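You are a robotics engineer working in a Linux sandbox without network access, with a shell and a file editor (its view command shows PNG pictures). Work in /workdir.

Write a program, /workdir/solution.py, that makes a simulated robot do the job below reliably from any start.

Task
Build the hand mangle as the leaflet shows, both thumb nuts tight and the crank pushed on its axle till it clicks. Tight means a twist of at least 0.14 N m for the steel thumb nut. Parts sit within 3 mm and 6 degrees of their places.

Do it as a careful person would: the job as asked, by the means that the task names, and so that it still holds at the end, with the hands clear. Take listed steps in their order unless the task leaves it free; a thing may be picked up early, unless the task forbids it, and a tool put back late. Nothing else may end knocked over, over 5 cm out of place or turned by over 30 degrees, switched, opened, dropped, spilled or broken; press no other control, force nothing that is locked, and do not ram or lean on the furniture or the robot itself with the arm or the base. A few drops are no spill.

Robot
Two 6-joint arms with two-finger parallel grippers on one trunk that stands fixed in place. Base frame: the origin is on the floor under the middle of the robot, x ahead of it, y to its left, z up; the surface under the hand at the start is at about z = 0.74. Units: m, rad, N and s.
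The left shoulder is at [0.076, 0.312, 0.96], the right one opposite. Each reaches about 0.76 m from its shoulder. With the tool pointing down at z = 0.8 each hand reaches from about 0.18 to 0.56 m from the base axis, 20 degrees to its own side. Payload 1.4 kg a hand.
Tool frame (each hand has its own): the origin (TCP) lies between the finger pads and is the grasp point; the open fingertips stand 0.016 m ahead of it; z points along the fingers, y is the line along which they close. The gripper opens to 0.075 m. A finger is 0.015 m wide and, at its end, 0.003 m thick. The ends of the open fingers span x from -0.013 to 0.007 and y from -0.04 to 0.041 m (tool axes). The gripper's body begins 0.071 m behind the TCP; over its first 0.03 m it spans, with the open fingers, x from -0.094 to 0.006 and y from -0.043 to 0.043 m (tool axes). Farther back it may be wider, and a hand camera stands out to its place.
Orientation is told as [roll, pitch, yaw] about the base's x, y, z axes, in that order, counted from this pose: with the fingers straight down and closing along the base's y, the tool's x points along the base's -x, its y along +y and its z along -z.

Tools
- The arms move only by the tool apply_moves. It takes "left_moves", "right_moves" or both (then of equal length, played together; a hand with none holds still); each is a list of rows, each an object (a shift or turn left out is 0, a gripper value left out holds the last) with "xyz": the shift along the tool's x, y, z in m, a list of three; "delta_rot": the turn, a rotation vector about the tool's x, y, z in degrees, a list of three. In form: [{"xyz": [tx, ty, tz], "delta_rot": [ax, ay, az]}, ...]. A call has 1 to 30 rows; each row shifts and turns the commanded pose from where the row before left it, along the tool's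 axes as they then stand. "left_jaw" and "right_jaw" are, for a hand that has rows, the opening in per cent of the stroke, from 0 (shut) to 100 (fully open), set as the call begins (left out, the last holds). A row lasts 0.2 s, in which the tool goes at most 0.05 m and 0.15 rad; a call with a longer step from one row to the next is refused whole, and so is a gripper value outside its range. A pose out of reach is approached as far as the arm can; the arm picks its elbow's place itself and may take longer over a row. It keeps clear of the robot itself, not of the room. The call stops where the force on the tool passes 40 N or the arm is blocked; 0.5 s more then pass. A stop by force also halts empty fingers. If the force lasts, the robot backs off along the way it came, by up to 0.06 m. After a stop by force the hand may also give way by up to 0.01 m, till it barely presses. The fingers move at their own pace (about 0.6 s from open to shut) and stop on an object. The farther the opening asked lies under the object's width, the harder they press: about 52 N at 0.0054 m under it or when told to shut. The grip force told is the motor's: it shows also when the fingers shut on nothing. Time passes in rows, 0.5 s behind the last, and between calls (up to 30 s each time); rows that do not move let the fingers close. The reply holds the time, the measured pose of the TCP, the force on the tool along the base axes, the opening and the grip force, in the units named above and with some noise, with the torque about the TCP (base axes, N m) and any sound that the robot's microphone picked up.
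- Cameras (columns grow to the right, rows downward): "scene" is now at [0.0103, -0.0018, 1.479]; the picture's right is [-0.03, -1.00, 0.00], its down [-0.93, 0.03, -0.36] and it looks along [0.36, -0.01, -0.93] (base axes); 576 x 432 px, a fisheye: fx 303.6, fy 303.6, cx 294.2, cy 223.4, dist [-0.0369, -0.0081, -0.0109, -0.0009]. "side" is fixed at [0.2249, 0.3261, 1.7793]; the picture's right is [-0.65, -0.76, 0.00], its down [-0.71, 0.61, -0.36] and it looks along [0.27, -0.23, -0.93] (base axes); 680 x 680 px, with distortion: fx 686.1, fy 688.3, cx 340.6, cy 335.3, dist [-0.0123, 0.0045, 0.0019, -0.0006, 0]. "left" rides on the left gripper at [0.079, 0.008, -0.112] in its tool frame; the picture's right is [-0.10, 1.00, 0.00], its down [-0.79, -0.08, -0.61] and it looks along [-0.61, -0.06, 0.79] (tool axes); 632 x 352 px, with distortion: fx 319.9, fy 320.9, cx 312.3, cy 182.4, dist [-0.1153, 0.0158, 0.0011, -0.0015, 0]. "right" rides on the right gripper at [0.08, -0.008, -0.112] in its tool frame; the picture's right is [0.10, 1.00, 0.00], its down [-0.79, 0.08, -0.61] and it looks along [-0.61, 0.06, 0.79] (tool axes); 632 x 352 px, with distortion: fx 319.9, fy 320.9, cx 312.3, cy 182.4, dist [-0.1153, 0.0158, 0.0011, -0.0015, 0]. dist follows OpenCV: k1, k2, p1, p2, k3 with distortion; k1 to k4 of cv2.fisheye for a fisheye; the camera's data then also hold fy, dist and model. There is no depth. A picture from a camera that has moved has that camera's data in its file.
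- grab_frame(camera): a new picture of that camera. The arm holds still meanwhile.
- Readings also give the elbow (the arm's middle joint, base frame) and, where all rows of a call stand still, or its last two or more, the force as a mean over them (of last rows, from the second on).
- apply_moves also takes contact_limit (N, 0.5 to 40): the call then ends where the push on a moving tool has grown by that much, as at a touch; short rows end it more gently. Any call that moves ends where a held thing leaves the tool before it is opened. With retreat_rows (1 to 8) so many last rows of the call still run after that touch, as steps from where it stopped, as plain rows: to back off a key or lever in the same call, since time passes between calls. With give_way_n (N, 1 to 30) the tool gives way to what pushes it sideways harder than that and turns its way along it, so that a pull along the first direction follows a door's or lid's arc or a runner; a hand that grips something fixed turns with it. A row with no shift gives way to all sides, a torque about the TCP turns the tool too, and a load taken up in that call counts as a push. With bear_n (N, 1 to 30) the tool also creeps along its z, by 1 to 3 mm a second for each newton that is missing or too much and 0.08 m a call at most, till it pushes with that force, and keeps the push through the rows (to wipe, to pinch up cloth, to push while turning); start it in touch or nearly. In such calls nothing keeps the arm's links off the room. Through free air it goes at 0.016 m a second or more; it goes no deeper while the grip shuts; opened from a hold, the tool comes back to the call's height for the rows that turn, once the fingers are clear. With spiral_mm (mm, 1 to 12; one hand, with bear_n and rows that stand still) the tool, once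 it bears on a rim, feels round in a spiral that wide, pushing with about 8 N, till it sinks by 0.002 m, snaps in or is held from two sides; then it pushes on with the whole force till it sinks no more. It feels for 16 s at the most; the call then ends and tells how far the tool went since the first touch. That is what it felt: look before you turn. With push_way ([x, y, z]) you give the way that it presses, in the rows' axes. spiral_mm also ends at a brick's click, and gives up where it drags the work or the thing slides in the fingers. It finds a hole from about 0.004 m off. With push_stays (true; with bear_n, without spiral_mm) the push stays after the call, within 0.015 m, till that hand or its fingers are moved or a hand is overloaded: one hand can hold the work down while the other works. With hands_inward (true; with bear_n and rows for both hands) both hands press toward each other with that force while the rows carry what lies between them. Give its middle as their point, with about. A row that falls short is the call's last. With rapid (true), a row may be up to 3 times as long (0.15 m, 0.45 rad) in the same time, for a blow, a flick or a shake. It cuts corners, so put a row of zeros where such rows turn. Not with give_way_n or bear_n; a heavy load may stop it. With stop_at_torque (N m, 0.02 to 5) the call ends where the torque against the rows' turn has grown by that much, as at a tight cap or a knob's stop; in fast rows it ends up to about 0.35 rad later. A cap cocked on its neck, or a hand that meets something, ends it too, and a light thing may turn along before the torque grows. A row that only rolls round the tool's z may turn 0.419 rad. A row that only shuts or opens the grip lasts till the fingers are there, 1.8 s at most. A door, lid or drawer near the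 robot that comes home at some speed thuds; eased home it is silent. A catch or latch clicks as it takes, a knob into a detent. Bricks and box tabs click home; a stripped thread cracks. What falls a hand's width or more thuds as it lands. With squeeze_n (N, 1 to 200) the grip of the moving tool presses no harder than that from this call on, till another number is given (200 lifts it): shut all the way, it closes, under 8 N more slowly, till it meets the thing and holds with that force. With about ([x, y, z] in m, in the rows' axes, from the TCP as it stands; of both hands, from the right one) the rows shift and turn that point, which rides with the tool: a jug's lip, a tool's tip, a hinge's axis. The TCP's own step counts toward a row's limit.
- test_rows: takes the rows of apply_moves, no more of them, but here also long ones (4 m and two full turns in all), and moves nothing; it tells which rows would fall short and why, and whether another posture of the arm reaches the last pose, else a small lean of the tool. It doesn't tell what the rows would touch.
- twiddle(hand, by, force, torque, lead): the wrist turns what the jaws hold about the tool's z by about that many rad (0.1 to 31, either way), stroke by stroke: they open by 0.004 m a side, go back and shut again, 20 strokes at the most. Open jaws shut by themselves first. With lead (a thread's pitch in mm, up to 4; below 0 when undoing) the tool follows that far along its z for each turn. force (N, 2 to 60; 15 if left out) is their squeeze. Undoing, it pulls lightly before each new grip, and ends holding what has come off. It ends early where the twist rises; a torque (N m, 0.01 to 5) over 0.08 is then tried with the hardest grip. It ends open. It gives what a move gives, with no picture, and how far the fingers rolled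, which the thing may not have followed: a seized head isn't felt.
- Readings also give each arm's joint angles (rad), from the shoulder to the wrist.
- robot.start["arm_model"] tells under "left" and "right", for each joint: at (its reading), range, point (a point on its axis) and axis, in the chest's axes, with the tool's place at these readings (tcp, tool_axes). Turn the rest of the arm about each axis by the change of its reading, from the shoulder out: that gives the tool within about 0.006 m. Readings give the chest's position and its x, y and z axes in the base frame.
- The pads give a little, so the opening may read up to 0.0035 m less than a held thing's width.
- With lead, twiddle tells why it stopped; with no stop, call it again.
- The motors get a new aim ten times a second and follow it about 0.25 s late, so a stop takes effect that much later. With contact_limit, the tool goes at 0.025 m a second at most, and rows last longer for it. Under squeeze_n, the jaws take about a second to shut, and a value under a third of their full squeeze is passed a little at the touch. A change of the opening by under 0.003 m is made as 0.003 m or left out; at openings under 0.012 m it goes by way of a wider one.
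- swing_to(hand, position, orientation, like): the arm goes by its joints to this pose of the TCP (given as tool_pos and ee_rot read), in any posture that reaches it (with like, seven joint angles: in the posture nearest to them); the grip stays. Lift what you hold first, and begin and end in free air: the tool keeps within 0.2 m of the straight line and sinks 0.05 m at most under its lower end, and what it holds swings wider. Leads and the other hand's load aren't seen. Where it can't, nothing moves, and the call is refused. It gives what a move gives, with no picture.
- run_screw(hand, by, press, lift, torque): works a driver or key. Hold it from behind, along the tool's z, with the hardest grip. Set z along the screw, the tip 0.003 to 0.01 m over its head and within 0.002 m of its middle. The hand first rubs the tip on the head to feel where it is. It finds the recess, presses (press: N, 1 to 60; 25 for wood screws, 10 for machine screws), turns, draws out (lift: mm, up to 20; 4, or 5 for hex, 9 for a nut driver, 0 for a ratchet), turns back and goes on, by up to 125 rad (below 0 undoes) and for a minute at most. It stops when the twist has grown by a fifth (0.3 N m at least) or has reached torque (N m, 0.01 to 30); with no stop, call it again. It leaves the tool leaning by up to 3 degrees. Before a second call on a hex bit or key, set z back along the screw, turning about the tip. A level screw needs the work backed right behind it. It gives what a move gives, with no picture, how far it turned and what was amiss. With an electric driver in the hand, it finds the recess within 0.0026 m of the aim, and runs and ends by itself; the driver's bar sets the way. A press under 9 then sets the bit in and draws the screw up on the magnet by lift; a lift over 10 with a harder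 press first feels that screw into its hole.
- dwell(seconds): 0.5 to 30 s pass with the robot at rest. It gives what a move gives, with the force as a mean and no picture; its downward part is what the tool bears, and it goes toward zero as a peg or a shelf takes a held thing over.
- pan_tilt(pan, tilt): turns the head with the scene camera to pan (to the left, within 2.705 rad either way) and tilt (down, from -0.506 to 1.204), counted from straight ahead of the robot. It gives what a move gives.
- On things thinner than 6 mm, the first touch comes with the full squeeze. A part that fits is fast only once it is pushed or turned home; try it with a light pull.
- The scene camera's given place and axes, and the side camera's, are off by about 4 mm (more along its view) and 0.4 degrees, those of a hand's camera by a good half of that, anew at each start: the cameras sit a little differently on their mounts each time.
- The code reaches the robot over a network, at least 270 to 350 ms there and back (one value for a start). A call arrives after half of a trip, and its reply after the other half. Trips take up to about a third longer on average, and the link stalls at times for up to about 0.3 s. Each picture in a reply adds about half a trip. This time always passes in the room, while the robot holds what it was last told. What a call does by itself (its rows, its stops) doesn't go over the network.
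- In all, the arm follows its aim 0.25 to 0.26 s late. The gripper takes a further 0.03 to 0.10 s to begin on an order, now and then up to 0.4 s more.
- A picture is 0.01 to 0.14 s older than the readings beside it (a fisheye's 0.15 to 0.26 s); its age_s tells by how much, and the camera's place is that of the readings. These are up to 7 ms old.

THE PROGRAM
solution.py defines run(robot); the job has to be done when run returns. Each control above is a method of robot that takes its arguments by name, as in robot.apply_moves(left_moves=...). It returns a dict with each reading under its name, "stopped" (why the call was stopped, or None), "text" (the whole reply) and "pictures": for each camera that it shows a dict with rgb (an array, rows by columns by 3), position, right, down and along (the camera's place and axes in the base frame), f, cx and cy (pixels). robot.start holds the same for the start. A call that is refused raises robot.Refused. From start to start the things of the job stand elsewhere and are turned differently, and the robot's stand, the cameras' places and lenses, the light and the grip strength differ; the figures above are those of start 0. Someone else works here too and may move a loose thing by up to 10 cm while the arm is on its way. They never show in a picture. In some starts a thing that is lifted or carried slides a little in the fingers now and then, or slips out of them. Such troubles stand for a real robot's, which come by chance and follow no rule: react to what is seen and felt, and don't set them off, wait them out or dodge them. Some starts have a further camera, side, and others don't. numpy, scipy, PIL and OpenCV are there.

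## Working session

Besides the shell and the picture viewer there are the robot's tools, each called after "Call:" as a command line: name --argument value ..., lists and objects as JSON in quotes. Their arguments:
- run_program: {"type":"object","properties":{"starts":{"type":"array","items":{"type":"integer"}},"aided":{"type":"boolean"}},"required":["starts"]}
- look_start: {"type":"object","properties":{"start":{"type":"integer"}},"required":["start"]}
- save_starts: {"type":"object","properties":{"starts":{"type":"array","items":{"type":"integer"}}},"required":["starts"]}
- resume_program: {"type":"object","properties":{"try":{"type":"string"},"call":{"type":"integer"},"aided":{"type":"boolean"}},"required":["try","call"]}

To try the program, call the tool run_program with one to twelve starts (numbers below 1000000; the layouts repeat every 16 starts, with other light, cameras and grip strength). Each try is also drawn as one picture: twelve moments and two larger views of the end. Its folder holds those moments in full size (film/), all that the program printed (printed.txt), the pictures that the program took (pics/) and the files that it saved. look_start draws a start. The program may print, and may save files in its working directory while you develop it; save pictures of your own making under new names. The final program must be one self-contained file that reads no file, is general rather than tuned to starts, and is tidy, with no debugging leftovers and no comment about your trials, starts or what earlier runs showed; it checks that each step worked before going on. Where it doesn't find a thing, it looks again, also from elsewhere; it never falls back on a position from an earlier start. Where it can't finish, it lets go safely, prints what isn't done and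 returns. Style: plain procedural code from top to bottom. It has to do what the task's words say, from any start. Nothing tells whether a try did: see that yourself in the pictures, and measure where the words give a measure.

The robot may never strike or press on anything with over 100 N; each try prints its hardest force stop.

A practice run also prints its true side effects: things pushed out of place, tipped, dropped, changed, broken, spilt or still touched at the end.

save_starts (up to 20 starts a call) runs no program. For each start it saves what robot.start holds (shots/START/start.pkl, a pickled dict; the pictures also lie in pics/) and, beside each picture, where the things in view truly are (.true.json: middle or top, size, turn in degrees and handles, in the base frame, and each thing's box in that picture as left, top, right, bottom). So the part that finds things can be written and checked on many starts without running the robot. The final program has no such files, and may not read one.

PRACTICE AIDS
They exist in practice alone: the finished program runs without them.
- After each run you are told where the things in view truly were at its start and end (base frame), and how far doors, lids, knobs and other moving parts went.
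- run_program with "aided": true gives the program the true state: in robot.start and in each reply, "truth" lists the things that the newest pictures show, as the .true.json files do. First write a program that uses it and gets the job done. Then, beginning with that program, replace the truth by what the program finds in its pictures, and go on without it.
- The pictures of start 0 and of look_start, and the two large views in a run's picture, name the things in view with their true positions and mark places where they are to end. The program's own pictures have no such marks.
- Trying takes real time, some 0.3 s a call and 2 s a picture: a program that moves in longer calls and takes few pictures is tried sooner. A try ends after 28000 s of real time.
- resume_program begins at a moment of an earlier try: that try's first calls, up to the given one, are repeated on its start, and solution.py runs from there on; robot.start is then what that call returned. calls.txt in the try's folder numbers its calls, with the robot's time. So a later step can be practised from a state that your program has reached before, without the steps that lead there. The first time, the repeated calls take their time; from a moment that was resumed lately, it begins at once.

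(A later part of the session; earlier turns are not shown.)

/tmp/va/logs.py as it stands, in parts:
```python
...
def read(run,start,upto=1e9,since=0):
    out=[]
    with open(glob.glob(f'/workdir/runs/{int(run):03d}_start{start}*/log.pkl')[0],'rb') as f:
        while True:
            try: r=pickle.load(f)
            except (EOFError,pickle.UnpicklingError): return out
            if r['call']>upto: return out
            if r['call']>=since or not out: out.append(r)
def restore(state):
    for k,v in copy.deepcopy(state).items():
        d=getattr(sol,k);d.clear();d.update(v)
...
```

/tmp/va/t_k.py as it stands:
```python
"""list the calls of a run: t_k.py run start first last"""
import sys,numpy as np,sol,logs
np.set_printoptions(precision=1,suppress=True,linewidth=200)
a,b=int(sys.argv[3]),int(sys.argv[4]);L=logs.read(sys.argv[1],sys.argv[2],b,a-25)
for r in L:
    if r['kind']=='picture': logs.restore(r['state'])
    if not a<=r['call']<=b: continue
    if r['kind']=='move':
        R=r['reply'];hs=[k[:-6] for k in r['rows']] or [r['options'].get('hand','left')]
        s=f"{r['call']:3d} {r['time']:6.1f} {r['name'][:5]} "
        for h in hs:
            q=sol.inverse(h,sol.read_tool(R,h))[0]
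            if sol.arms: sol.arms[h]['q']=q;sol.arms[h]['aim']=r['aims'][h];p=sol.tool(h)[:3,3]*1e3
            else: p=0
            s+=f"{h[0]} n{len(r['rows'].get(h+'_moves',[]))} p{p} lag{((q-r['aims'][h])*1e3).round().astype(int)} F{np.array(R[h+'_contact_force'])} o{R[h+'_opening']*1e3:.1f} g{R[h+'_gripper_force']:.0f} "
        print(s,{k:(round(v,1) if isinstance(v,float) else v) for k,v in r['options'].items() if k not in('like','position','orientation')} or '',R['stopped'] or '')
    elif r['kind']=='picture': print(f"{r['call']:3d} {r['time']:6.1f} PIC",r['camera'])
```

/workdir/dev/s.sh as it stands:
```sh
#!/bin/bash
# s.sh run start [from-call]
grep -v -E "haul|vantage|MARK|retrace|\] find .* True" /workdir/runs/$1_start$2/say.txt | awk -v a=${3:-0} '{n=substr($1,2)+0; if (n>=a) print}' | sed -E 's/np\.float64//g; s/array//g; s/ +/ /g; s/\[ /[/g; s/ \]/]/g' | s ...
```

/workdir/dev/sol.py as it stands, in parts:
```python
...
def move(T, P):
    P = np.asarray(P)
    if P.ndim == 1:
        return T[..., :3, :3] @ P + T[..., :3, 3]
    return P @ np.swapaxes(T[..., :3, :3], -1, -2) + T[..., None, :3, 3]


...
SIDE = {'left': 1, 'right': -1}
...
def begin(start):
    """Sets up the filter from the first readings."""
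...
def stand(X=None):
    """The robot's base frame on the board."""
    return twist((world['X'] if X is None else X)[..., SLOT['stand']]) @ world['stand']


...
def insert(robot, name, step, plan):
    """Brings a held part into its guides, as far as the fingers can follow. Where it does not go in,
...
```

```bash
cd /workdir; dev/s.sh 020 71 | tail -n +11
```

```text
[77 210s] STAGE pan [-0. -332.7 8.] up [-0. -0. -1.] None
[112 290s] DRAG True 5.042119805200794 [424. 26.7 751.9 -0. 0. -111.2] [421. 25.1 751.]
[113 290s] PLAN 0 pan right score -6.17/0.56 w 56 drop 0.0 lean 179 0
[113 290s] STAGE pan [0.8 -334.7 8.6] up [-0. -0. -1.] None
[113 290s] DOUBT pan
[113 290s] fell in pan False None
[119 306s] PLAN 0 pan right score 0.56/0.56 w 56 drop 0.0 lean 9 10
[122 313s] come_to failed pan [-0.5 -336.9 8.3]
[122 313s] pick False o 69.3
[122 313s] PLAN 0 pan right score 0.56/0.56 w 56 drop 0.0 lean 10 10
[128 328s] pick True o 55.5
[143 367s] lined [-0.5 0.1 12.1] 0.5 [0.57, 0.36] true [1.5 -5. 45.] yaw 84.0 tilt 1 e [0.5 4.9 -1.9]
[154 393s] rubbed in 4.3 [0.1 1.4 4.3] 1.5
[157 398s] sink 0.8 [-2.4 0.8 -0.1] 2.6
[168 424s] does not sit pan 5.0 [-0.5 -2.1 33.1] true [-2.7 -3.4 34.] yaw 83.0 tilt 5 e [2.2 1.2 -0.9]
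[168 424s] RELEASE pan False False true [-2.7 -3.4 34.] yaw 83.0 tilt 5 e [2.2 1.2 -0.9]
[168 424s] PLAN 0 pan right score 0.31/0.56 w 56 drop 0.0 lean 5 0
[175 448s] pick True o 55.5
[189 477s] lined [-0.7 0.3 12.4] 0.8 [0.68, 0.41] true [-3.8 -2.5 45.] yaw 84.0 tilt 5 e [0.8 2.5 -1.6]
[200 502s] rubbed in 4.3 [1.1 0.4 4.3] 1.5
[202 505s] sink 0.3 [1.4 0.1 0.3] 1.5
[214 537s] does not sit pan 5.6 [1. 0.8 33.] true [1.2 -2. 34.] yaw 83.0 tilt 5 e [-0.3 2.7 -1.]
[214 537s] RELEASE pan False False true [1.2 -2. 34.] yaw 83.0 tilt 5 e [-0.3 2.7 -1.]
[214 537s] checked below 0 0
[214 537s] PLAN 0 pan left score 0.52/0.56 w 56 drop 0.0 lean 12 10
[221 563s] pick True o 55.3
[222 564s] STOPPED apply_moves stopped in row 3 (left hand): the held thing left the tool
[222 564s] Stopped in try_step stopped in row 3 (left hand): the held thing left the tool
[223 566s] freed
[235 598s] does not sit pan 14.4 [7.7 3.2 35.9] true [7.9 1.7 36.] yaw 84.0 tilt 5 e [-0.1 1.4 -0.1]
[235 598s] fell in pan False None
[245 631s] PLAN 0 pan right score -6.17/0.56 w 56 drop 0.0 lean 178 0
[245 631s] STAGE pan [8.9 5.6 32.8] up [0. -0. -1.] None
[245 631s] DOUBT pan
[254 656s] does not sit pan 9.0 [0.7 3.4 33.7] true [7.9 1.7 36.] yaw 84.0 tilt 5 e [-7.1 1.6 -2.3]
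[254 656s] fell in pan False None
[285 791s] PLAN 0 pan right score 0.21/0.56 w 56 drop 0.0 lean 10 10
[285 791s] STAGE pan [9.2 4. 32.1] up [-0. 0. 1.] ('right', 5.4, ([4., -346., 0.]), ([0., 0., 1.]), 2, 0)
[292 820s] pick True o 55.8
[300 837s] laid [3.5 -347.4 9.] true [-1.5 -349.2 9.] yaw -6.0 tilt 0 e [5. 1.8 0.]
[300 837s] checked below 0 0
[300 837s] PLAN 0 pan right score 0.56/0.56 w 56 drop 0.0 lean 10 10
[306 852s] pick True o 55.3
[318 876s] lined [-0.1 0.1 11.4] 0.2 [0.69, 0.63] true [1.2 -2. 43.] yaw 84.0 tilt 4 e [1.1 2. -0.6]
[329 900s] rubbed in 4.9 [1.9 0.3 4.9] 2.5
[331 903s] sink 1.5 [3.6 1.1 0.6] 4.2
[342 929s] does not sit pan 4.9 [-0.3 -0.3 33.7] true [3.1 -0.8 34.] yaw 83.0 tilt 5 e [-3.4 0.5 -0.3]
[342 929s] RELEASE pan False False true [3.1 -0.8 34.] yaw 83.0 tilt 5 e [-3.4 0.5 -0.3]
[342 929s] PLAN 0 pan right score 0.33/0.56 w 56 drop 0.0 lean 4 0
[345 939s] come_to failed pan [3.1 16.2 34.7]
[345 939s] pick False o 69.3
[345 939s] PLAN 0 pan right score 0.13/0.56 w 56 drop 0.0 lean 4 0
[352 961s] pick True o 55.5
[352 961s] Stopped in try_step out of reach
[354 964s] putting pan [4. -346. 0.] [0. 0. 1.]
[363 987s] laid [-25.9 -341.2 8.8] true [-30.3 -343.1 9.] yaw -8.0 tilt 0 e [4.4 1.9 -0.2]
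[363 987s] freed
[363 987s] PLAN 0 pan right score -6.17/0.18 w 56 drop 0.0 lean 180 0
[363 987s] STAGE pan [-25.9 -341.2 8.8] up [-0. 0. -1.] None
[363 987s] DOUBT pan
[363 987s] fell in pan False None
[369 1000s] PLAN 0 pan right score 0.15/0.18 w 56 drop 0.0 lean 10 10
[375 1016s] STOPPED apply_moves stopped in row 6 (right hand): the held thing left the tool
[375 1016s] Stopped in pick stopped in row 6 (right hand): the held thing left the tool
[376 1017s] freed
[409 1085s] DRAG True 5.348646962950242 [535.5 22.2 751.8 -0. 0. -3.9] [533. 22. 751.]
```

```bash
cd /workdir; dev/s.sh 020 63 895; echo ======; dev/s.sh 020 68 880; echo =====; dev/s.sh 020 65 820 | head -40
```

```text
[896 2272s] STOPPED apply_moves stopped in row 14 (left hand): the torque grew by the amount asked
[898 2275s] stroke 0 True tq [0. -2. -7.] F [-0.1 1.1 -0.1] o 23.7 h 1.1 true [19.1 95.4 160.] yaw 111.0 tilt 0 e [-1.4 2.1 -1.4]
[904 2289s] stroke 1 False tq [2. 0. 23.] F [-1.8 0.6 0.4] o 23.7 h 1.2 true [19.1 95.4 158.] yaw 34.0 tilt 0 e [-1.4 1.7 0.7]
[907 2297s] STOPPED apply_moves stopped in row 3 (left hand): the torque grew by the amount asked
[909 2300s] stroke 0 True tq [0. -3. -4.] F [-0.3 0.4 -0.3] o 23.7 h 1.2 true [19.1 95.4 158.] yaw 34.0 tilt 0 e [-1.4 1.7 0.7]
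[914 2315s] stroke 1 True tq [12. -8. 33.] F [-2.9 1. 1.] o 23.7 h 1.2 true [19.1 95.4 158.] yaw 34.0 tilt 0 e [-1.4 1.7 0.7]
[918 2320s] TIGHTEN nut_2 True true [19.1 95.4 158.] yaw 26.0 tilt 0 e [-1.3 1.7 0.4] true [1.2 -2. 143.] yaw -97.0 tilt 0 est-true [-0.4 1.4 -0.1]
[918 2320s] PLAN 14 apron left score 1.06/1.07 w 40 drop 0.0 lean 25 25
[924 2336s] pick True o 39.5
[925 2341s] STOPPED apply_moves stopped in row 22 (left hand): the held thing left the tool
[925 2341s] Stopped in try_step stopped in row 22 (left hand): the held thing left the tool
[926 2343s] freed
[929 2347s] fell in apron False None
[945 2400s] PLAN 14 apron left score -6.18/1.07 w 40 drop 0.0 lean 84 12
[945 2400s] STAGE apron [-138.6 25.4 13.7] up [1. -0. 0.3] ('left', 5.9, ([-140. , 26.7, 44.4]), ([0. , 0.9, 0.5]), 43, 55)
[951 2432s] pick True o 9.2
[960 2450s] laid [-139.1 2.7 57.2] true [-138.2 4.5 56.] yaw -96.0 tilt 60 e [-0.9 -1.8 1.2]
[960 2450s] PLAN 14 apron right score 1.05/1.07 w 40 drop 0.0 lean 59 25
[967 2473s] STOPPED apply_moves stopped in row 5 (right hand): the held thing left the tool
[967 2473s] Stopped in pick stopped in row 5 (right hand): the held thing left the tool
[968 2475s] freed
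[968 2475s] fell in apron False None
[1092 2915s] find apron False False None
[1099 2931s] checked below 14 14
[1099 2931s] fell in apron False None
[1196 3289s] find apron False False None
[1196 3289s] fell in apron False None
[1206 3318s] PLAN 14 apron left score -5.68/1.07 w 40 drop 0.0 lean 61 12
[1206 3318s] STAGE apron [215.4 137.8 0.8] up [-1. 0. 0.3] None
[1206 3318s] DOUBT apron
[1206 3318s] fell in apron False None
[1325 3751s] find apron False False None
[1356 3817s] DRAG True 6.586368512272112 [529.8 20.8 752.4 0. 0. -6.] [430. 26.1 751.]
======
[880 2187s] stroke 0 False tq [1. 1. 13.] F [-1.5 -2.3 0.6] o 24.4 h 0.5 true [-17.6 -98.3 158.] yaw 122.0 tilt 0 e [-0.1 1. 0.]
[885 2203s] stroke 1 True tq [6. -3. 31.] F [-1. -1.4 0.3] o 23.9 h 0.5 true [-17.6 -98.3 158.] yaw 122.0 tilt 0 e [-0.1 1. -0.]
[889 2208s] TIGHTEN nut_2 True true [-17.6 -98.3 158.] yaw 102.0 tilt 0 e [0.3 1.1 0.3] true [-1.1 -0.5 143.] yaw -95.0 tilt 2 est-true [0.8 0.5 -1.]
[889 2208s] PLAN 14 apron right score 1.06/1.07 w 40 drop 0.0 lean 24 24
[896 2225s] pick True o 39.1
[906 2251s] lined [0.3 0.4 20.] 0.5 [0.52, 0.66] true [-56.2 -1.3 71.] yaw 85.0 tilt 2 e [0.9 1.5 -1.2]
[907 2255s] STOPPED apply_moves stopped in row 5 (right hand): the held thing left the tool
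[907 2255s] Stopped in sink stopped in row 5 (right hand): the held thing left the tool
[908 2256s] freed
[914 2270s] fell in apron False None
[1032 2708s] find apron False False None
[1032 2708s] fell in apron False None
[1144 3127s] find apron False False None
[1144 3127s] fell in apron False None
[1237 3467s] OUT OF TIME
=====
[821 2077s] stroke 1 True tq [11. -11. 31.] F [-1.8 1.4 0.] o 23.6 h 0.5 true [18. 96.3 158.] yaw 35.0 tilt 0 e [-2.1 0.7 0.]
[825 2082s] TIGHTEN nut_2 True true [18. 96.3 158.] yaw 25.0 tilt 0 e [-2. 0.6 0.7] true [2. 0.1 142.] yaw -95.0 tilt 3 est-true [-2.9 -0.1 0.8]
[825 2082s] PLAN 14 apron right score -5.24/1.08 w 40 drop 0.0 lean 12 12
[825 2082s] STAGE apron [2.7 -180.2 27.7] up [-0. 0. 1.] ('right', 7.0, ([4., -346., 0.]), ([0., 0., 1.]), 10, 10)
[833 2115s] pick True o 39.2
[841 2128s] laid [3.4 -344.9 27.9] true [4.1 -345.5 28.] yaw 174.0 tilt 0 e [-0.8 0.6 -0.1]
[841 2128s] PLAN 14 apron right score 1.07/1.07 w 40 drop 0.0 lean 24 24
[847 2143s] pick True o 39.4
[848 2149s] STOPPED apply_moves stopped in row 25 (right hand): the held thing left the tool
[848 2149s] Stopped in try_step stopped in row 25 (right hand): the held thing left the tool
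[849 2150s] freed
[852 2154s] fell in apron False None
[868 2210s] PLAN 14 apron right score -5.36/1.07 w 40 drop 0.0 lean 63 12
[868 2210s] STAGE apron [279.2 -85.5 1.7] up [1. -0. 0.3] None
[868 2210s] DOUBT apron
[868 2210s] fell in apron False None
[976 2611s] find apron False False None
[984 2630s] checked below 14 14
[984 2630s] fell in apron False None
[1010 2723s] PLAN 14 apron right score -6.07/1.07 w 40 drop 0.0 lean 79 0
[1010 2723s] STAGE apron [-154.3 8.4 16.4] up [-1. 0. 0.2] ('left', 5.8, ([-164.7, 194. , 44.4]), ([0. , 0.9, 0.5]), 51, 47)
[1016 2756s] pick True o 9.2
[1024 2773s] laid [-138.7 192.6 57.2] true [-138.9 192.5 56.] yaw -8.0 tilt 60 e [0.2 0.2 1.2]
[1024 2773s] PLAN 14 apron left score 0.33/1.07 w 40 drop 0.0 lean 21 51
[1030 2791s] pick True o 39.2
[1046 2828s] lined [-0.2 -0.3 19.4] 0.4 [0.63, 0.54] true [-53.2 -0.7 69.] yaw -95.0 tilt 1 e [-2.1 -0.6 0.3]
[1048 2834s] sink 0.3 [0.8 -0.2 0.3] 1.0
[1053 2840s] RELEASE apron True 0.6 true [-53.2 -0.7 50.] yaw -96.0 tilt 0 e [-1.9 -0.2 -0.3]
[1053 2840s] PLAN 15 crank right score 0.89/1.21 w 7 drop 0.005 lean 0 60
[1060 2861s] pick True o 7.2
[1074 2892s] lined [-0.1 -27.3 0.2] 0.3 [0.79, 0.0] true [-13. -173.4 72.] yaw 174.0 tilt 90 e [-1.3 0.7 0.5]
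[1078 2901s] sink 1.4 [-0.1 -5.5 -0.8] 0.8
[1083 2906s] RELEASE crank True 1.7 true [3.1 -153.6 67.] yaw 52.0 tilt 92 e [-1.7 0.9 0.4]
[1089 2928s] poke left [0.2 9.4 0.3] [0. -9.4 -3.4]
[1094 2941s] poke right [0.3 -9.3 -0.1] [3.4 9.2 -1.7]
[1095 2943s] push [-18.2 105.8 81.4 1.5 3. -1.3] [0.9 -146.9 97.8 -2. -1.3 2.1]
[1096 2945s] push [-18. 105.9 81.4 2.7 3.8 -0.8] [0.8 -146.5 97.4 -1.3 -2.9 -0.3]
[1097 2947s] push [-17.9 105.9 81.5 2.1 3.3 -1.2] [0.8 -145.7 97.7 -1.2 -6.3 -1.4]
[1098 2949s] push [-17.9 106. 81.5 2.5 4.7 -1.6] [0.7 -144.9 97.8 -1.5 -8.3 -1.9]
[1099 2951s] push [-17.7 106.1 80.1 2.1 5.2 -1.8] [0.3 -143.7 97.9 -2.5 -12.6 0.8]
```

```bash
cd /workdir/dev; cat > /tmp/tr.py <<'E'
"""true places of a kind through a run: tr.py run start a b truename"""
import sys;sys.path.insert(0,'/workdir/dev')
import logs,sol
from sol import *
np.set_printoptions(precision=1,suppress=True,linewidth=200)
run,s,a,b,nm=sys.argv[1],int(sys.argv[2]),int(sys.argv[3]),int(sys.argv[4]),sys.argv[5]
L=logs.read(run,s,b,a);begin(L[0]['reply']);last=None
for r in L[1:]:
    if r['kind']=='picture' and r['camera']!='scene':
        logs.restore(r['state'])
        for x in r['reply']['truth']:
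            if nm in x['name']:
                p=move(stand(),np.array(x['centre']))*1e3;k=(tuple(x['centre']),x['yaw'],x['tilt'])
                if k!=last: print(r['call'],r['camera'],p,{a:b for a,b in x.items() if a not in('name','centre','box')})
                last=k
    elif r['kind']=='move' and (r['reply'].get('stopped') or r['reply'].get('heard')):
        print(r['call'],r['reply']['stopped'],r['reply'].get('heard'),[(r['reply'][h+'_opening'],r['reply'][h+'_gripper_force']) for h in SIDE])
E
for a in "63 918 1100" "68 890 1040" "65 840 1012"; do echo == $a; timeout 200 python3 /tmp/tr.py 020 $a apron; done; for a in "63 922 926" "63 964 968" "68 894 908" "65 845 849"; do echo == $a; timeout 100 python3 t_k.py 020 $a | cut -c1-230; done
```

```text
== 63 918 1100
918 left [-136.1  179.    26.6] {'size': [0.15, 0.04, 0.056], 'yaw': 8.0, 'tilt': 0, 'foot_top_z': [0.751, 0.807]}
925 stopped in row 22 (left hand): the held thing left the tool; the commanded pose is now the measured one None [(0.0, 36.4), (0.0384, 0.1)]
929 left [-136.5   23.9   11.6] {'size': [0.15, 0.04, 0.056], 'yaw': -107.0, 'tilt': 72, 'foot_top_z': [0.737, 0.792]}
954 left [-141.7    0.1   86.6] {'size': [0.15, 0.04, 0.056], 'yaw': -99.0, 'tilt': 63, 'foot_top_z': [0.76, 0.919]}
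960 left [-137.     2.7   54.6] {'size': [0.15, 0.04, 0.056], 'yaw': -96.0, 'tilt': 60, 'foot_top_z': [0.728, 0.886]}
967 stopped in row 5 (right hand): the held thing left the tool; the commanded pose is now the measured one None [(0.0382, 0.1), (0.0, 37.0)]
971 right [-104.7   27.5   28.6] {'size': [0.15, 0.04, 0.056], 'yaw': -135.0, 'tilt': 33, 'foot_top_z': [0.74, 0.821]}
== 68 890 1040
893 right [  78.9 -235.4   26.6] {'size': [0.15, 0.04, 0.056], 'yaw': 84.0, 'tilt': 0, 'foot_top_z': [0.751, 0.807]}
900 right [-67.3   2.9  87.6] {'size': [0.15, 0.04, 0.056], 'yaw': 85.0, 'tilt': 3, 'foot_top_z': [0.811, 0.87]}
905 right [-57.    0.9  69.6] {'size': [0.15, 0.04, 0.056], 'yaw': 85.0, 'tilt': 2, 'foot_top_z': [0.792, 0.851]}
906 left [-56.9  -0.1  69.6] {'size': [0.15, 0.04, 0.056], 'yaw': 85.0, 'tilt': 2, 'foot_top_z': [0.792, 0.851]}
907 stopped in row 5 (right hand): the held thing left the tool; the commanded pose is now the measured one None [(0.0, 42.8), (0.0092, 54.5)]
914 left [ -57.8 -538.6  224.6] {'size': [0.15, 0.04, 0.056], 'yaw': -36.0, 'tilt': 92, 'foot_top_z': [0.938, 1.017]}
921 right [-100.2 -188.   126.6] {'size': [0.15, 0.04, 0.056], 'yaw': 70.0, 'tilt': 91, 'foot_top_z': [0.845, 0.913]}
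924 left [ -58.  -539.6  226.6] {'size': [0.15, 0.04, 0.056], 'yaw': -36.0, 'tilt': 91, 'foot_top_z': [0.94, 1.019]}
927 right [-192.1  -57.   107.6] {'size': [0.15, 0.04, 0.056], 'yaw': 125.0, 'tilt': 91, 'foot_top_z': [0.797, 0.923]}
930 left [ -53.1 -539.1  231.6] {'size': [0.15, 0.04, 0.056], 'yaw': -36.0, 'tilt': 91, 'foot_top_z': [0.928, 1.04]}
934 left [ -52.  -540.1  233.6] {'size': [0.15, 0.04, 0.056], 'yaw': -36.0, 'tilt': 91, 'foot_top_z': [0.93, 1.042]}
937 right [  76.9 -235.6   80.6] {'size': [0.15, 0.04, 0.056], 'yaw': -37.0, 'tilt': 89, 'foot_top_z': [0.799, 0.867]}
940 left [ -50.8 -541.   233.6] {'size': [0.15, 0.04, 0.056], 'yaw': -36.0, 'tilt': 91, 'foot_top_z': [0.93, 1.042]}
942 left [ -51.9 -540.   233.6] {'size': [0.15, 0.04, 0.056], 'yaw': -36.0, 'tilt': 91, 'foot_top_z': [0.93, 1.042]}
948 right [ 172.3 -148.3   67.6] {'size': [0.15, 0.04, 0.056], 'yaw': 29.0, 'tilt': 93, 'foot_top_z': [0.756, 0.885]}
952 left [ -54.7 -540.4  227.6] {'size': [0.15, 0.04, 0.056], 'yaw': -36.0, 'tilt': 91, 'foot_top_z': [0.925, 1.035]}
954 left [ -55.9 -539.4  227.6] {'size': [0.15, 0.04, 0.056], 'yaw': -36.0, 'tilt': 91, 'foot_top_z': [0.925, 1.035]}
959 right [-114.2 -369.1   77.6] {'size': [0.15, 0.04, 0.056], 'yaw': 23.0, 'tilt': 90, 'foot_top_z': [0.796, 0.864]}
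961 right [  46.5 -379.    79.6] {'size': [0.15, 0.04, 0.056], 'yaw': -57.0, 'tilt': 89, 'foot_top_z': [0.798, 0.867]}
965 left [ -51.7 -540.   230.6] {'size': [0.15, 0.04, 0.056], 'yaw': -36.0, 'tilt': 91, 'foot_top_z': [0.927, 1.039]}
969 right [  72.2 -488.2   75.6] {'size': [0.15, 0.04, 0.056], 'yaw': -73.0, 'tilt': 91, 'foot_top_z': [0.778, 0.878]}
972 right [ 221.  -425.9   69.6] {'size': [0.15, 0.04, 0.056], 'yaw': 1.0, 'tilt': 92, 'foot_top_z': [0.757, 0.886]}
975 left [ -54.4 -541.4  229.6] {'size': [0.15, 0.04, 0.056], 'yaw': -36.0, 'tilt': 91, 'foot_top_z': [0.926, 1.037]}
977 left [ -55.4 -541.5  228.6] {'size': [0.15, 0.04, 0.056], 'yaw': -36.0, 'tilt': 91, 'foot_top_z': [0.926, 1.037]}
981 right [-100.4 -184.2  122.6] {'size': [0.15, 0.04, 0.056], 'yaw': 70.0, 'tilt': 91, 'foot_top_z': [0.824, 0.925]}
984 left [ -56.7 -541.7  230.6] {'size': [0.15, 0.04, 0.056], 'yaw': -36.0, 'tilt': 91, 'foot_top_z': [0.928, 1.038]}
987 right [-194.7  -57.5  105.6] {'size': [0.15, 0.04, 0.056], 'yaw': 125.0, 'tilt': 92, 'foot_top_z': [0.793, 0.923]}
991 left [ -52.7 -540.4  230.6] {'size': [0.15, 0.04, 0.056], 'yaw': -37.0, 'tilt': 92, 'foot_top_z': [0.925, 1.04]}
993 left [ -51.7 -541.2  231.6] {'size': [0.15, 0.04, 0.056], 'yaw': -37.0, 'tilt': 92, 'foot_top_z': [0.926, 1.042]}
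995 left [ -51.7 -541.2  232.6] {'size': [0.15, 0.04, 0.056], 'yaw': -37.0, 'tilt': 92, 'foot_top_z': [0.927, 1.043]}
998 right [  80.3 -236.3   81.6] {'size': [0.15, 0.04, 0.056], 'yaw': -37.0, 'tilt': 90, 'foot_top_z': [0.798, 0.871]}
1001 left [ -50.7 -538.   229.6] {'size': [0.15, 0.04, 0.056], 'yaw': -36.0, 'tilt': 91, 'foot_top_z': [0.925, 1.039]}
1009 right [ 171.7 -150.3   67.6] {'size': [0.15, 0.04, 0.056], 'yaw': 30.0, 'tilt': 93, 'foot_top_z': [0.755, 0.885]}
1013 left [ -56.3 -541.6  228.6] {'size': [0.15, 0.04, 0.056], 'yaw': -37.0, 'tilt': 91, 'foot_top_z': [0.924, 1.039]}
1020 right [-109.8 -369.6   78.6] {'size': [0.15, 0.04, 0.056], 'yaw': 23.0, 'tilt': 89, 'foot_top_z': [0.794, 0.868]}
1022 right [  47.7 -377.8   79.6] {'size': [0.15, 0.04, 0.056], 'yaw': -56.0, 'tilt': 90, 'foot_top_z': [0.796, 0.868]}
1026 left [ -54.4 -541.1  230.6] {'size': [0.15, 0.04, 0.056], 'yaw': -36.0, 'tilt': 91, 'foot_top_z': [0.926, 1.04]}
1030 right [  72.2 -488.    76.6] {'size': [0.15, 0.04, 0.056], 'yaw': -73.0, 'tilt': 91, 'foot_top_z': [0.777, 0.881]}
1032 right [ 225.  -425.4   67.6] {'size': [0.15, 0.04, 0.056], 'yaw': 0.0, 'tilt': 92, 'foot_top_z': [0.755, 0.886]}
1035 left [ -52.5 -540.   230.6] {'size': [0.15, 0.04, 0.056], 'yaw': -36.0, 'tilt': 91, 'foot_top_z': [0.926, 1.04]}
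1039 left [ -53.5 -540.1  230.6] {'size': [0.15, 0.04, 0.056], 'yaw': -36.0, 'tilt': 91, 'foot_top_z': [0.926, 1.04]}
== 65 840 1012
841 right [   4.8 -344.1   27.6] {'size': [0.15, 0.04, 0.056], 'yaw': 174.0, 'tilt': 0, 'foot_top_z': [0.751, 0.807]}
848 stopped in row 25 (right hand): the held thing left the tool; the commanded pose is now the measured one None [(0.0376, 0.1), (0.0, 39.3)]
852 right [-153.7   10.9   16.6] {'size': [0.15, 0.04, 0.056], 'yaw': -106.0, 'tilt': 82, 'foot_top_z': [0.745, 0.792]}
== 63 922 926
922 2331.4 apply l n13 p[-138.8  178.7   56.4] lag[  4 -14 -12  13 -15   9] F[0.9 0.  0.3] o53.8 g0   
923 2333.8 apply l n6 p[-138.5  179.1   56. ] lag[  4 -16  -9   7 -14   5] F[ 0.9 -1.8  3.1] o39.5 g53  {'left_jaw': 0.0, 'squeeze_n': 200} 
924 2335.9 apply l n6 p[-135.9  178.    92.8] lag[  5  20  20 -21 -17   8] F[-0.9  0.5 -1.2] o39.5 g54   
925 2341.3 apply l n23 p[-68.3   4.6 133.1] lag[  0 -49 -22  67   8  10] F[-0.4 -0.3  0.4] o0.0 g36   stopped in row 22 (left hand): the held thing left the tool; the commanded pose is now the measured one
926 2342.8 dwell l n0 p[-68.6   3.9 132.7] lag[ 1  7  7 -1 -4  0] F[ 0.7 -0.7 -0.6] o0.0 g36  {'seconds': 0.6} 
== 63 964 968
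964 2464.8 PIC right
965 2469.2 apply r n12 p[-141.5  -20.7   70.7] lag[ -2 -15  17  21  -9  -6] F[ 0.  -0.9  1.9] o53.8 g0   
966 2471.4 apply r n6 p[-140.5  -20.1   71.4] lag[ -1 -14  17  15  -4  -4] F[-0.5 -2.   1.4] o39.3 g52  {'right_jaw': 0.0, 'squeeze_n': 200} 
967 2473.3 apply r n6 p[-138.2  -17.1  110.9] lag[ -1  23  18 -28   2  11] F[ 0.5  0.  -1.4] o0.0 g37   stopped in row 5 (right hand): the held thing left the tool; the commanded pose is now the measured one
968 2474.7 dwell l n0 p[-192.3  486.8  266.8] lag[ -2 -15  16 -14  10   6] F[0.  0.3 0.1] o38.2 g0  {'seconds': 0.6} 
== 68 894 908
894 2221.0 apply r n12 p[  77.9 -238.3   57. ] lag[  7 -17  13  16  16  12] F[-2.3 -0.3  1.3] o53.8 g0   
895 2223.3 apply r n6 p[  78.5 -238.2   57.2] lag[  7 -17  13  14  15   8] F[-3.1  0.7  1.3] o39.1 g55  {'right_jaw': 0.0, 'squeeze_n': 200} 
896 2225.4 apply r n6 p[  75.4 -242.2   85. ] lag[  1  26  29 -17   4   7] F[ 0.6  0.4 -2.8] o39.1 g55   
897 2230.8 apply r n22 p[-69.6   0.2 118.5] lag[  2 -16  17  15 -18  -2] F[-1.3 -2.4 -0.4] o39.1 g55   
898 2236.8 apply l n22 p[ 37.4  88.6 197.3] lag[ -3 -22  24   4  15  13] F[-2.2  1.2 -0.9] o37.5 g0   
899 2239.4 apply l n4 p[ 39.6  87.2 197. ] lag[ -3 -16  18   2  11   5] F[-2.8  0.6 -0.7] o0.0 g43  {'left_jaw': 0.0} 
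900 2239.4 PIC right
901 2239.4 PIC left
902 2244.6 apply r n11 p[-55.8  -2.9 100. ] lag[ -1 -21  -5  11 -22  -5] F[-0.3 -0.6  0.1] o39.1 g55   
903 2247.6 apply r n11 p[-55.9  -2.1  99.7] lag[ -4 -21  -6  11 -21  -7] F[ 0.6 -0.3  0.4] o39.1 g55   
904 2250.7 apply r n11 p[-57.4  -1.   99.3] lag[ -5 -16 -16  20 -22  -8] F[ 0.1 -0.1  0.8] o39.1 g55   
905 2250.7 PIC right
906 2250.7 PIC left
907 2254.9 apply r n5 p[-54.8  -2.   87.1] lag[ -1 -18  -3   0  12  -9] F[0.4 0.8 0.6] o9.2 g54   stopped in row 5 (right hand): the held thing left the tool; the commanded pose is now the measured one
908 2256.4 dwell l n0 p[ 40.6  87.6 197.3] lag[ -3 -15  14   3  11   3] F[ 1.  -0.2 -0.6] o0.0 g42  {'seconds': 0.6} 
== 65 845 849
845 2138.3 apply r n12 p[   3.9 -343.7   56.3] lag[  7 -17 -15  15 -16  14] F[ 0.7 -0.7  1.3] o53.2 g0   
846 2140.6 apply r n6 p[   3.8 -344.2   55.6] lag[  7 -17 -12  11 -14  11] F[0.9 1.2 4.3] o39.4 g56  {'right_jaw': 0.0, 'squeeze_n': 200} 
847 2142.7 apply r n6 p[   2.8 -344.7   89.1] lag[  7  28  19 -19 -16  11] F[ 0.1  0.  -2.3] o39.4 g56   
848 2148.7 apply r n25 p[-63.4  -2.3 119.3] lag[ -3 -19  16  19   5   8] F[-0.9 -2.1 -0.3] o0.0 g39   stopped in row 25 (right hand): the held thing left the tool; the commanded pose is now the measured one
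849 2150.2 dwell l n0 p[-178.9  467.8  259.1] lag[ 6 11 -5  9 -2 -6] F[-0.2  0.2 -0.5] o37.6 g0  {'seconds': 0.6} 
```

```bash
cd /workdir; for s in 60 61 62 63 64 65 66 67 68 69 70; do echo "== $s"; dev/s.sh 020 $s | awk '/PLAN 0 pan/{f=1} /PLAN 1 /{exit} f' | grep -E "lined|rubbed|sink|RELEASE|PLAN" | cut -c1-130; done
```

```text
== 60
[177 484s] PLAN 0 pan right score 0.55/0.56 w 56 drop 0.0 lean 10 10
[205 556s] lined [0.1 -0.8 12.3] 0.9 [0.68, 0.65] true [1.1 -1. 45.] yaw -96.0 tilt 4 e [1.4 0.2 -1.8]
[216 583s] rubbed in 21.2 [6. 7.8 21.2] 9.9
[218 587s] sink 3.6 [5.9 9.5 2.6] 11.3
[237 626s] lined [0. 0.6 0.] [-0.1 0.3 9.6] 0.4 [0.66, 0.61] true [0.9 1. 42.] yaw -96.0 tilt 3 e [1.5 -0.6 -1.4]
[248 648s] rubbed in 6.9 [3.9 0. 6.9] 4.0
[250 652s] sink 0.9 [6. 2.2 0.9] 6.5
[261 677s] RELEASE pan False False true [3.8 2.3 36.] yaw -96.0 tilt 5 e [-0.9 0.4 -0.5]
[261 677s] PLAN 0 pan left score 0.54/0.56 w 56 drop 0.0 lean 12 10
[265 695s] PLAN 0 pan left score 0.54/0.56 w 56 drop 0.0 lean 12 10
[268 700s] PLAN 0 pan right score 0.55/0.56 w 56 drop 0.0 lean 8 10
[272 715s] PLAN 0 pan left score 0.54/0.56 w 56 drop 0.0 lean 12 10
[291 768s] lined [0. -0.3 12.5] 0.8 [0.68, 0.53] true [2. 0.1 43.] yaw -96.0 tilt 6 e [0.4 -0.5 0.5]
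[302 791s] rubbed in 0.1 [0.7 -0.5 0.1] 1.0
[302 791s] sink 0.1 [0.7 -0.5 0.1] 1.0
[314 825s] RELEASE pan True 2.4 true [0.1 -1.1 31.] yaw -96.0 tilt 0 e [-0.7 0.2 -0.4]
== 61
[131 326s] PLAN 0 pan right score 0.56/0.56 w 56 drop 0.0 lean 10 10
[164 410s] lined [1.6 1.6 17.6] 2.4 [0.49, 0.76] true [-1.3 2.8 49.] yaw -96.0 tilt 4 e [0.7 -1.3 -0.4]
[175 438s] rubbed in 21.4 [7.6 5.2 21.4] 9.5
[177 442s] sink 2.8 [7.6 6.2 1.8] 10.7
[196 483s] lined [-0.1 0.2 10.2] 0.5 [0.52, 0.32] true [-3.3 2.6 40.] yaw -97.0 tilt 0 e [1.1 -2.2 1.1]
[207 508s] rubbed in 7.8 [0.3 0.1 7.8] 0.9
[209 512s] sink 2.6 [-1.3 1.7 1.6] 2.7
[230 557s] lined [0. -0.9 0.] [-0.4 -1.4 9.3] 1.5 [0.63, 0.58] true [-1. -0.2 40.] yaw -97.0 tilt 2 e [0.8 -1.2 0.3]
[232 562s] sink 5.9 [-0.7 -0.5 5.] 0.9
[238 573s] lined [-1.2 0.3 0.] [-1.2 0.5 11.8] 1.3 [0.54, 0.61] true [-4.2 1.5 43.] yaw -97.0 tilt 2 e [1. -1.1 -0.2]
[249 597s] rubbed in 2.5 [-1.1 -2.5 2.5] 3.1
[250 598s] sink 0.7 [-0.5 -1.7 0.7] 2.0
[255 604s] RELEASE pan True 1.6 true [0.1 -1.1 31.] yaw -97.0 tilt 0 e [-0.4 0.9 0.2]
== 62
[135 366s] PLAN 0 pan right score 0.56/0.56 w 56 drop 0.0 lean 10 10
[158 424s] lined [-0.2 0.4 12.9] 0.5 [0.67, 0.52] true [2.9 1.2 43.] yaw -96.0 tilt 5 e [-0.5 -0.6 0.8]
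[169 448s] rubbed in 14.0 [3.8 1.8 14.] 4.4
[173 456s] sink 3.1 [4.1 1.4 2.1] 4.9
[193 499s] lined [0.6 -0.6 0.] [0.7 -0.2 11.3] 0.9 [0.67, 0.65] true [-1. -0.2 43.] yaw -96.0 tilt 5 e [-0.2 0.2 -0.7]
[204 523s] rubbed in 20.4 [11. 6.6 20.4] 13.1
[206 527s] sink 3.7 [11.8 8.4 2.7] 14.8
[216 546s] lined [-0.9 -0.9 0.] [-0.7 -0.1 12.4] 0.8 [0.72, 0.41] true [-1. -0.2 45.] yaw -96.0 tilt 1 e [0.8 0.6 -1.6]
[218 552s] sink 3.7 [-1. 1.1 2.8] 1.6
[239 599s] lined [0.9 1.2 0.] [3.9 0.8 15.4] 4.2 [0.73, 0.48] true [1. 0. 48.] yaw -96.0 tilt 5 e [1.2 1.7 -1.6]
[250 628s] rubbed in 25.1 [6.6 10.1 25.1] 12.1
[254 636s] sink 3.7 [8. 12.7 2.7] 15.1
[265 660s] lined [0.9 1.2 0.] [1. 0.6 10.6] 1.3 [0.71, 0.5] true [-1.1 0.8 43.] yaw -96.0 tilt 5 e [0.4 1. -1.5]
[276 687s] rubbed in 23.3 [10.3 4.1 23.3] 11.3
[280 695s] sink 3.1 [9.9 6.4 2.1] 12.1
[301 740s] lined [-0.3 -1.5 0.] [-2.8 -3. 6.] 4.2 [0.69, 0.52] true [-2.7 -3.4 39.] yaw -96.0 tilt 2 e [0.7 1.3 -2.]
[305 749s] sink 4.0 [-1.2 -0.7 3.1] 1.4
[319 777s] lined [-0.3 -1.5 0.] [-0.6 -0.8 12.8] 1.1 [0.65, 0.41] true [-2.9 -1.4 46.] yaw -96.0 tilt 5 e [0.7 1.4 -2.2]
[330 801s] rubbed in 6.6 [3.7 1.6 6.6] 4.0
[331 802s] sink -0.3 [3.3 1.9 -0.3] 4.0
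[343 834s] RELEASE pan False False true [3.9 1.3 34.] yaw -95.0 tilt 6 e [-0.5 1.1 -1.9]
[343 834s] PLAN 0 pan left score 0.51/0.56 w 56 drop 0.0 lean 11 10
[367 895s] lined [-0.1 0.3 12.1] 0.3 [0.75, 0.68] true [3. 0.2 43.] yaw -96.0 tilt 5 e [-0.1 1. 0.1]
[378 918s] rubbed in -1.6 [-1.1 -2. -1.6] 2.3
[378 918s] sink -1.6 [-1.1 -2. -1.6] 2.3
[388 943s] RELEASE pan True 2.8 true [1.2 -2. 31.] yaw -96.0 tilt 0 e [-0.1 1.9 -0.5]
== 63
[157 420s] PLAN 0 pan right score 0.34/0.55 w 56 drop 0.0 lean 1 0
[170 450s] PLAN 0 pan right score 0.15/0.55 w 56 drop 0.0 lean 2 0
[184 482s] PLAN 0 pan right score 0.23/0.55 w 56 drop 0.0 lean 0 0
[212 542s] lined [0.4 0.3 15.6] 0.6 [0.76, 0.75] true [-2.9 -1.4 47.] yaw 84.0 tilt 4 e [0.9 1.7 -0.4]
[223 566s] rubbed in -2.3 [-0.3 0.2 -2.3] 1.4
[223 566s] sink -2.3 [-0.3 0.2 -2.3] 1.4
[228 571s] RELEASE pan True 1.0 true [1.1 -1. 31.] yaw 83.0 tilt 0 e [-1.2 1.9 -0.]
== 64
[117 318s] PLAN 0 pan right score 0.56/0.56 w 56 drop 0.0 lean 10 10
[137 367s] lined [-0.3 0.6 12.4] 0.7 [0.67, 0.66] true [1.1 -1. 44.] yaw 83.0 tilt 4 e [1.2 1.5 -0.6]
[148 392s] rubbed in 10.6 [1.4 0.4 10.6] 2.0
[151 398s] sink -1.5 [0.3 1.7 -1.5] 1.9
[156 402s] RELEASE pan True 2.0 true [-1. -0.2 31.] yaw 83.0 tilt 0 e [1.5 1.6 -0.4]
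== 65
[216 549s] PLAN 0 pan right score 0.56/0.56 w 56 drop 0.0 lean 10 10
[237 601s] lined [-0.3 -0.1 12.5] 0.5 [0.77, 0.44] true [3.2 -1.8 45.] yaw 84.0 tilt 4 e [-0.9 1.5 -1.5]
[248 625s] rubbed in -1.4 [-0.8 1.2 -1.4] 2.1
[248 625s] sink -1.4 [-0.8 1.2 -1.4] 2.1
[257 642s] RELEASE pan True 2.0 true [2.1 -0.9 31.] yaw 84.0 tilt 0 e [-2.4 1.5 -0.8]
== 66
[224 638s] PLAN 0 pan right score 0.38/0.56 w 56 drop 0.0 lean 10 10
[240 682s] lined [-0.1 -0.5 9.6] 0.5 [0.73, 0.73] true [-1.9 -1.3 40.] yaw 84.0 tilt 4 e [-0.5 0.9 0.6]
[251 706s] rubbed in 6.9 [3.5 3.5 6.9] 5.0
[255 713s] sink 2.7 [3.8 3.7 1.8] 5.4
[265 733s] lined [0. 0.9 0.] [-0. 0.8 11.9] 0.9 [0.78, 0.44] true [-2. -0.3 46.] yaw 84.0 tilt 4 e [-0.4 1.3 -3.2]
[276 758s] rubbed in 7.1 [3.1 3.6 7.1] 5.0
[278 761s] sink 3.0 [4.2 4.7 2.] 6.5
[292 789s] lined [-1.5 0. 0.] [-1.3 -0.1 11.4] 1.4 [0.68, 0.75] true [-2.1 0.7 43.] yaw 83.0 tilt 1 e [1. -0.8 -0.6]
[294 794s] sink 4.9 [-2.5 -0.1 3.9] 2.5
[308 822s] lined [1.5 0. 0.] [1.5 0.1 10.9] 1.8 [0.72, 0.77] true [-1.1 0.8 42.] yaw 83.0 tilt 4 e [0.5 -0.5 -0.1]
[319 846s] rubbed in 4.0 [2.4 -1. 4.] 2.9
[320 848s] sink -1.2 [1.9 -1. -1.2] 2.6
[332 874s] RELEASE pan False False true [1. 0. 31.] yaw 84.0 tilt 0 e [-1.5 0.1 2.]
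[332 874s] PLAN 0 pan right score 0.34/0.56 w 56 drop 0.0 lean 6 0
[352 922s] lined [0.1 0.8 12.5] 0.9 [0.51, 0.46] true [-1.2 1.8 42.] yaw 84.0 tilt 1 e [-1. -1. 1.4]
[363 946s] rubbed in -0.2 [0.6 -2.4 -0.2] 2.7
[363 946s] sink -0.2 [0.6 -2.4 -0.2] 2.7
[368 951s] RELEASE pan True 1.6 true [0.1 -1.1 31.] yaw 84.0 tilt 0 e [0. 1.4 1.]
== 67
[117 295s] PLAN 0 pan right score 0.33/0.55 w 56 drop 0.0 lean 1 0
[136 348s] lined [0.1 0.4 11.3] 0.4 [0.71, 0.68] true [-3.8 -0.2 43.] yaw -97.0 tilt 4 e [1.5 0.5 -0.7]
[147 371s] rubbed in -3.5 [-0.8 -1.4 -3.5] 1.8
[147 371s] sink -3.5 [-0.8 -1.4 -3.5] 1.8
[152 376s] RELEASE pan True 1.8 true [-0.6 -1.9 31.] yaw -97.0 tilt 0 e [1. 0.7 -0.3]
== 68
[113 282s] PLAN 0 pan right score -0.07/0.56 w 56 drop 0.0 lean 1 0
[129 325s] PLAN 0 pan left score 0.54/0.56 w 56 drop 0.0 lean 10 10
[151 382s] lined [0.3 -0.2 12.6] 0.6 [0.69, 0.47] true [2.9 -0.2 44.] yaw -95.0 tilt 4 e [-0.1 -0.1 -0.5]
[162 406s] rubbed in -1.1 [0.5 -1.1 -1.1] 1.4
[162 406s] sink -1.1 [0.5 -1.1 -1.1] 1.4
[172 431s] RELEASE pan True 2.3 true [0.1 -2.4 31.] yaw -95.0 tilt 0 e [1.4 1.9 -0.7]
== 69
[295 768s] PLAN 0 pan right score 0.55/0.56 w 56 drop 0.0 lean 10 10
[326 838s] lined [-0.9 -0.7 9.4] 1.2 [0.65, 0.73] true [-2.9 -1.4 40.] yaw 84.0 tilt 4 e [-0.2 0.6 0.3]
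[337 861s] rubbed in 9.6 [3.2 1.4 9.6] 3.8
[341 868s] sink 3.0 [3.9 2.5 2.] 5.0
[352 891s] lined [0.6 0.3 0.] [0.5 0.4 13.3] 1.1 [0.7, 0.56] true [-2.1 0.7 44.] yaw 84.0 tilt 5 e [0.9 -0.2 0.3]
[363 915s] rubbed in 7.4 [-1.4 0.7 7.4] 2.2
[365 918s] sink 6.1 [-1.5 1.1 5.1] 2.6
[383 954s] lined [-0.6 1.2 0.] [-0.3 1.4 11.9] 1.5 [0.62, 0.55] true [-1.1 0.8 43.] yaw 84.0 tilt 2 e [0.9 0.7 -0.1]
[386 962s] sink 1.6 [-0.1 1.2 0.6] 1.2
[396 980s] RELEASE pan True 1.4 true [-0.1 0.9 31.] yaw 84.0 tilt 0 e [-0.1 0.2 -0.2]
== 70
[151 412s] PLAN 0 pan right score 0.55/0.56 w 56 drop 0.0 lean 11 10
[177 480s] lined [-0.4 -0.7 8.9] 0.9 [0.62, 0.42] true [3.3 -2.8 39.] yaw -97.0 tilt 6 e [-1.2 2. 0.8]
[188 505s] rubbed in 6.3 [1.6 0.3 6.3] 1.8
[193 514s] sink 2.4 [0.2 0.2 0.9] 0.7
[205 541s] RELEASE pan False False true [1.1 -1. 33.] yaw -96.0 tilt 5 e [-0.3 3. -0.8]
[205 541s] PLAN 0 pan left score 0.44/0.56 w 56 drop 0.0 lean 12 10
[225 592s] lined [-0. -0.8 11.3] 0.9 [0.67, 0.58] true [2.3 -2.9 43.] yaw -96.0 tilt 3 e [0.1 2. -0.7]
[236 616s] rubbed in -0.8 [-0.4 -1.2 -0.8] 1.5
[236 616s] sink -0.8 [-0.4 -1.2 -0.8] 1.5
[241 621s] RELEASE pan True 2.3 true [-0.6 -4.2 31.] yaw -97.0 tilt 0 e [-0.2 3.8 -1.8]
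```

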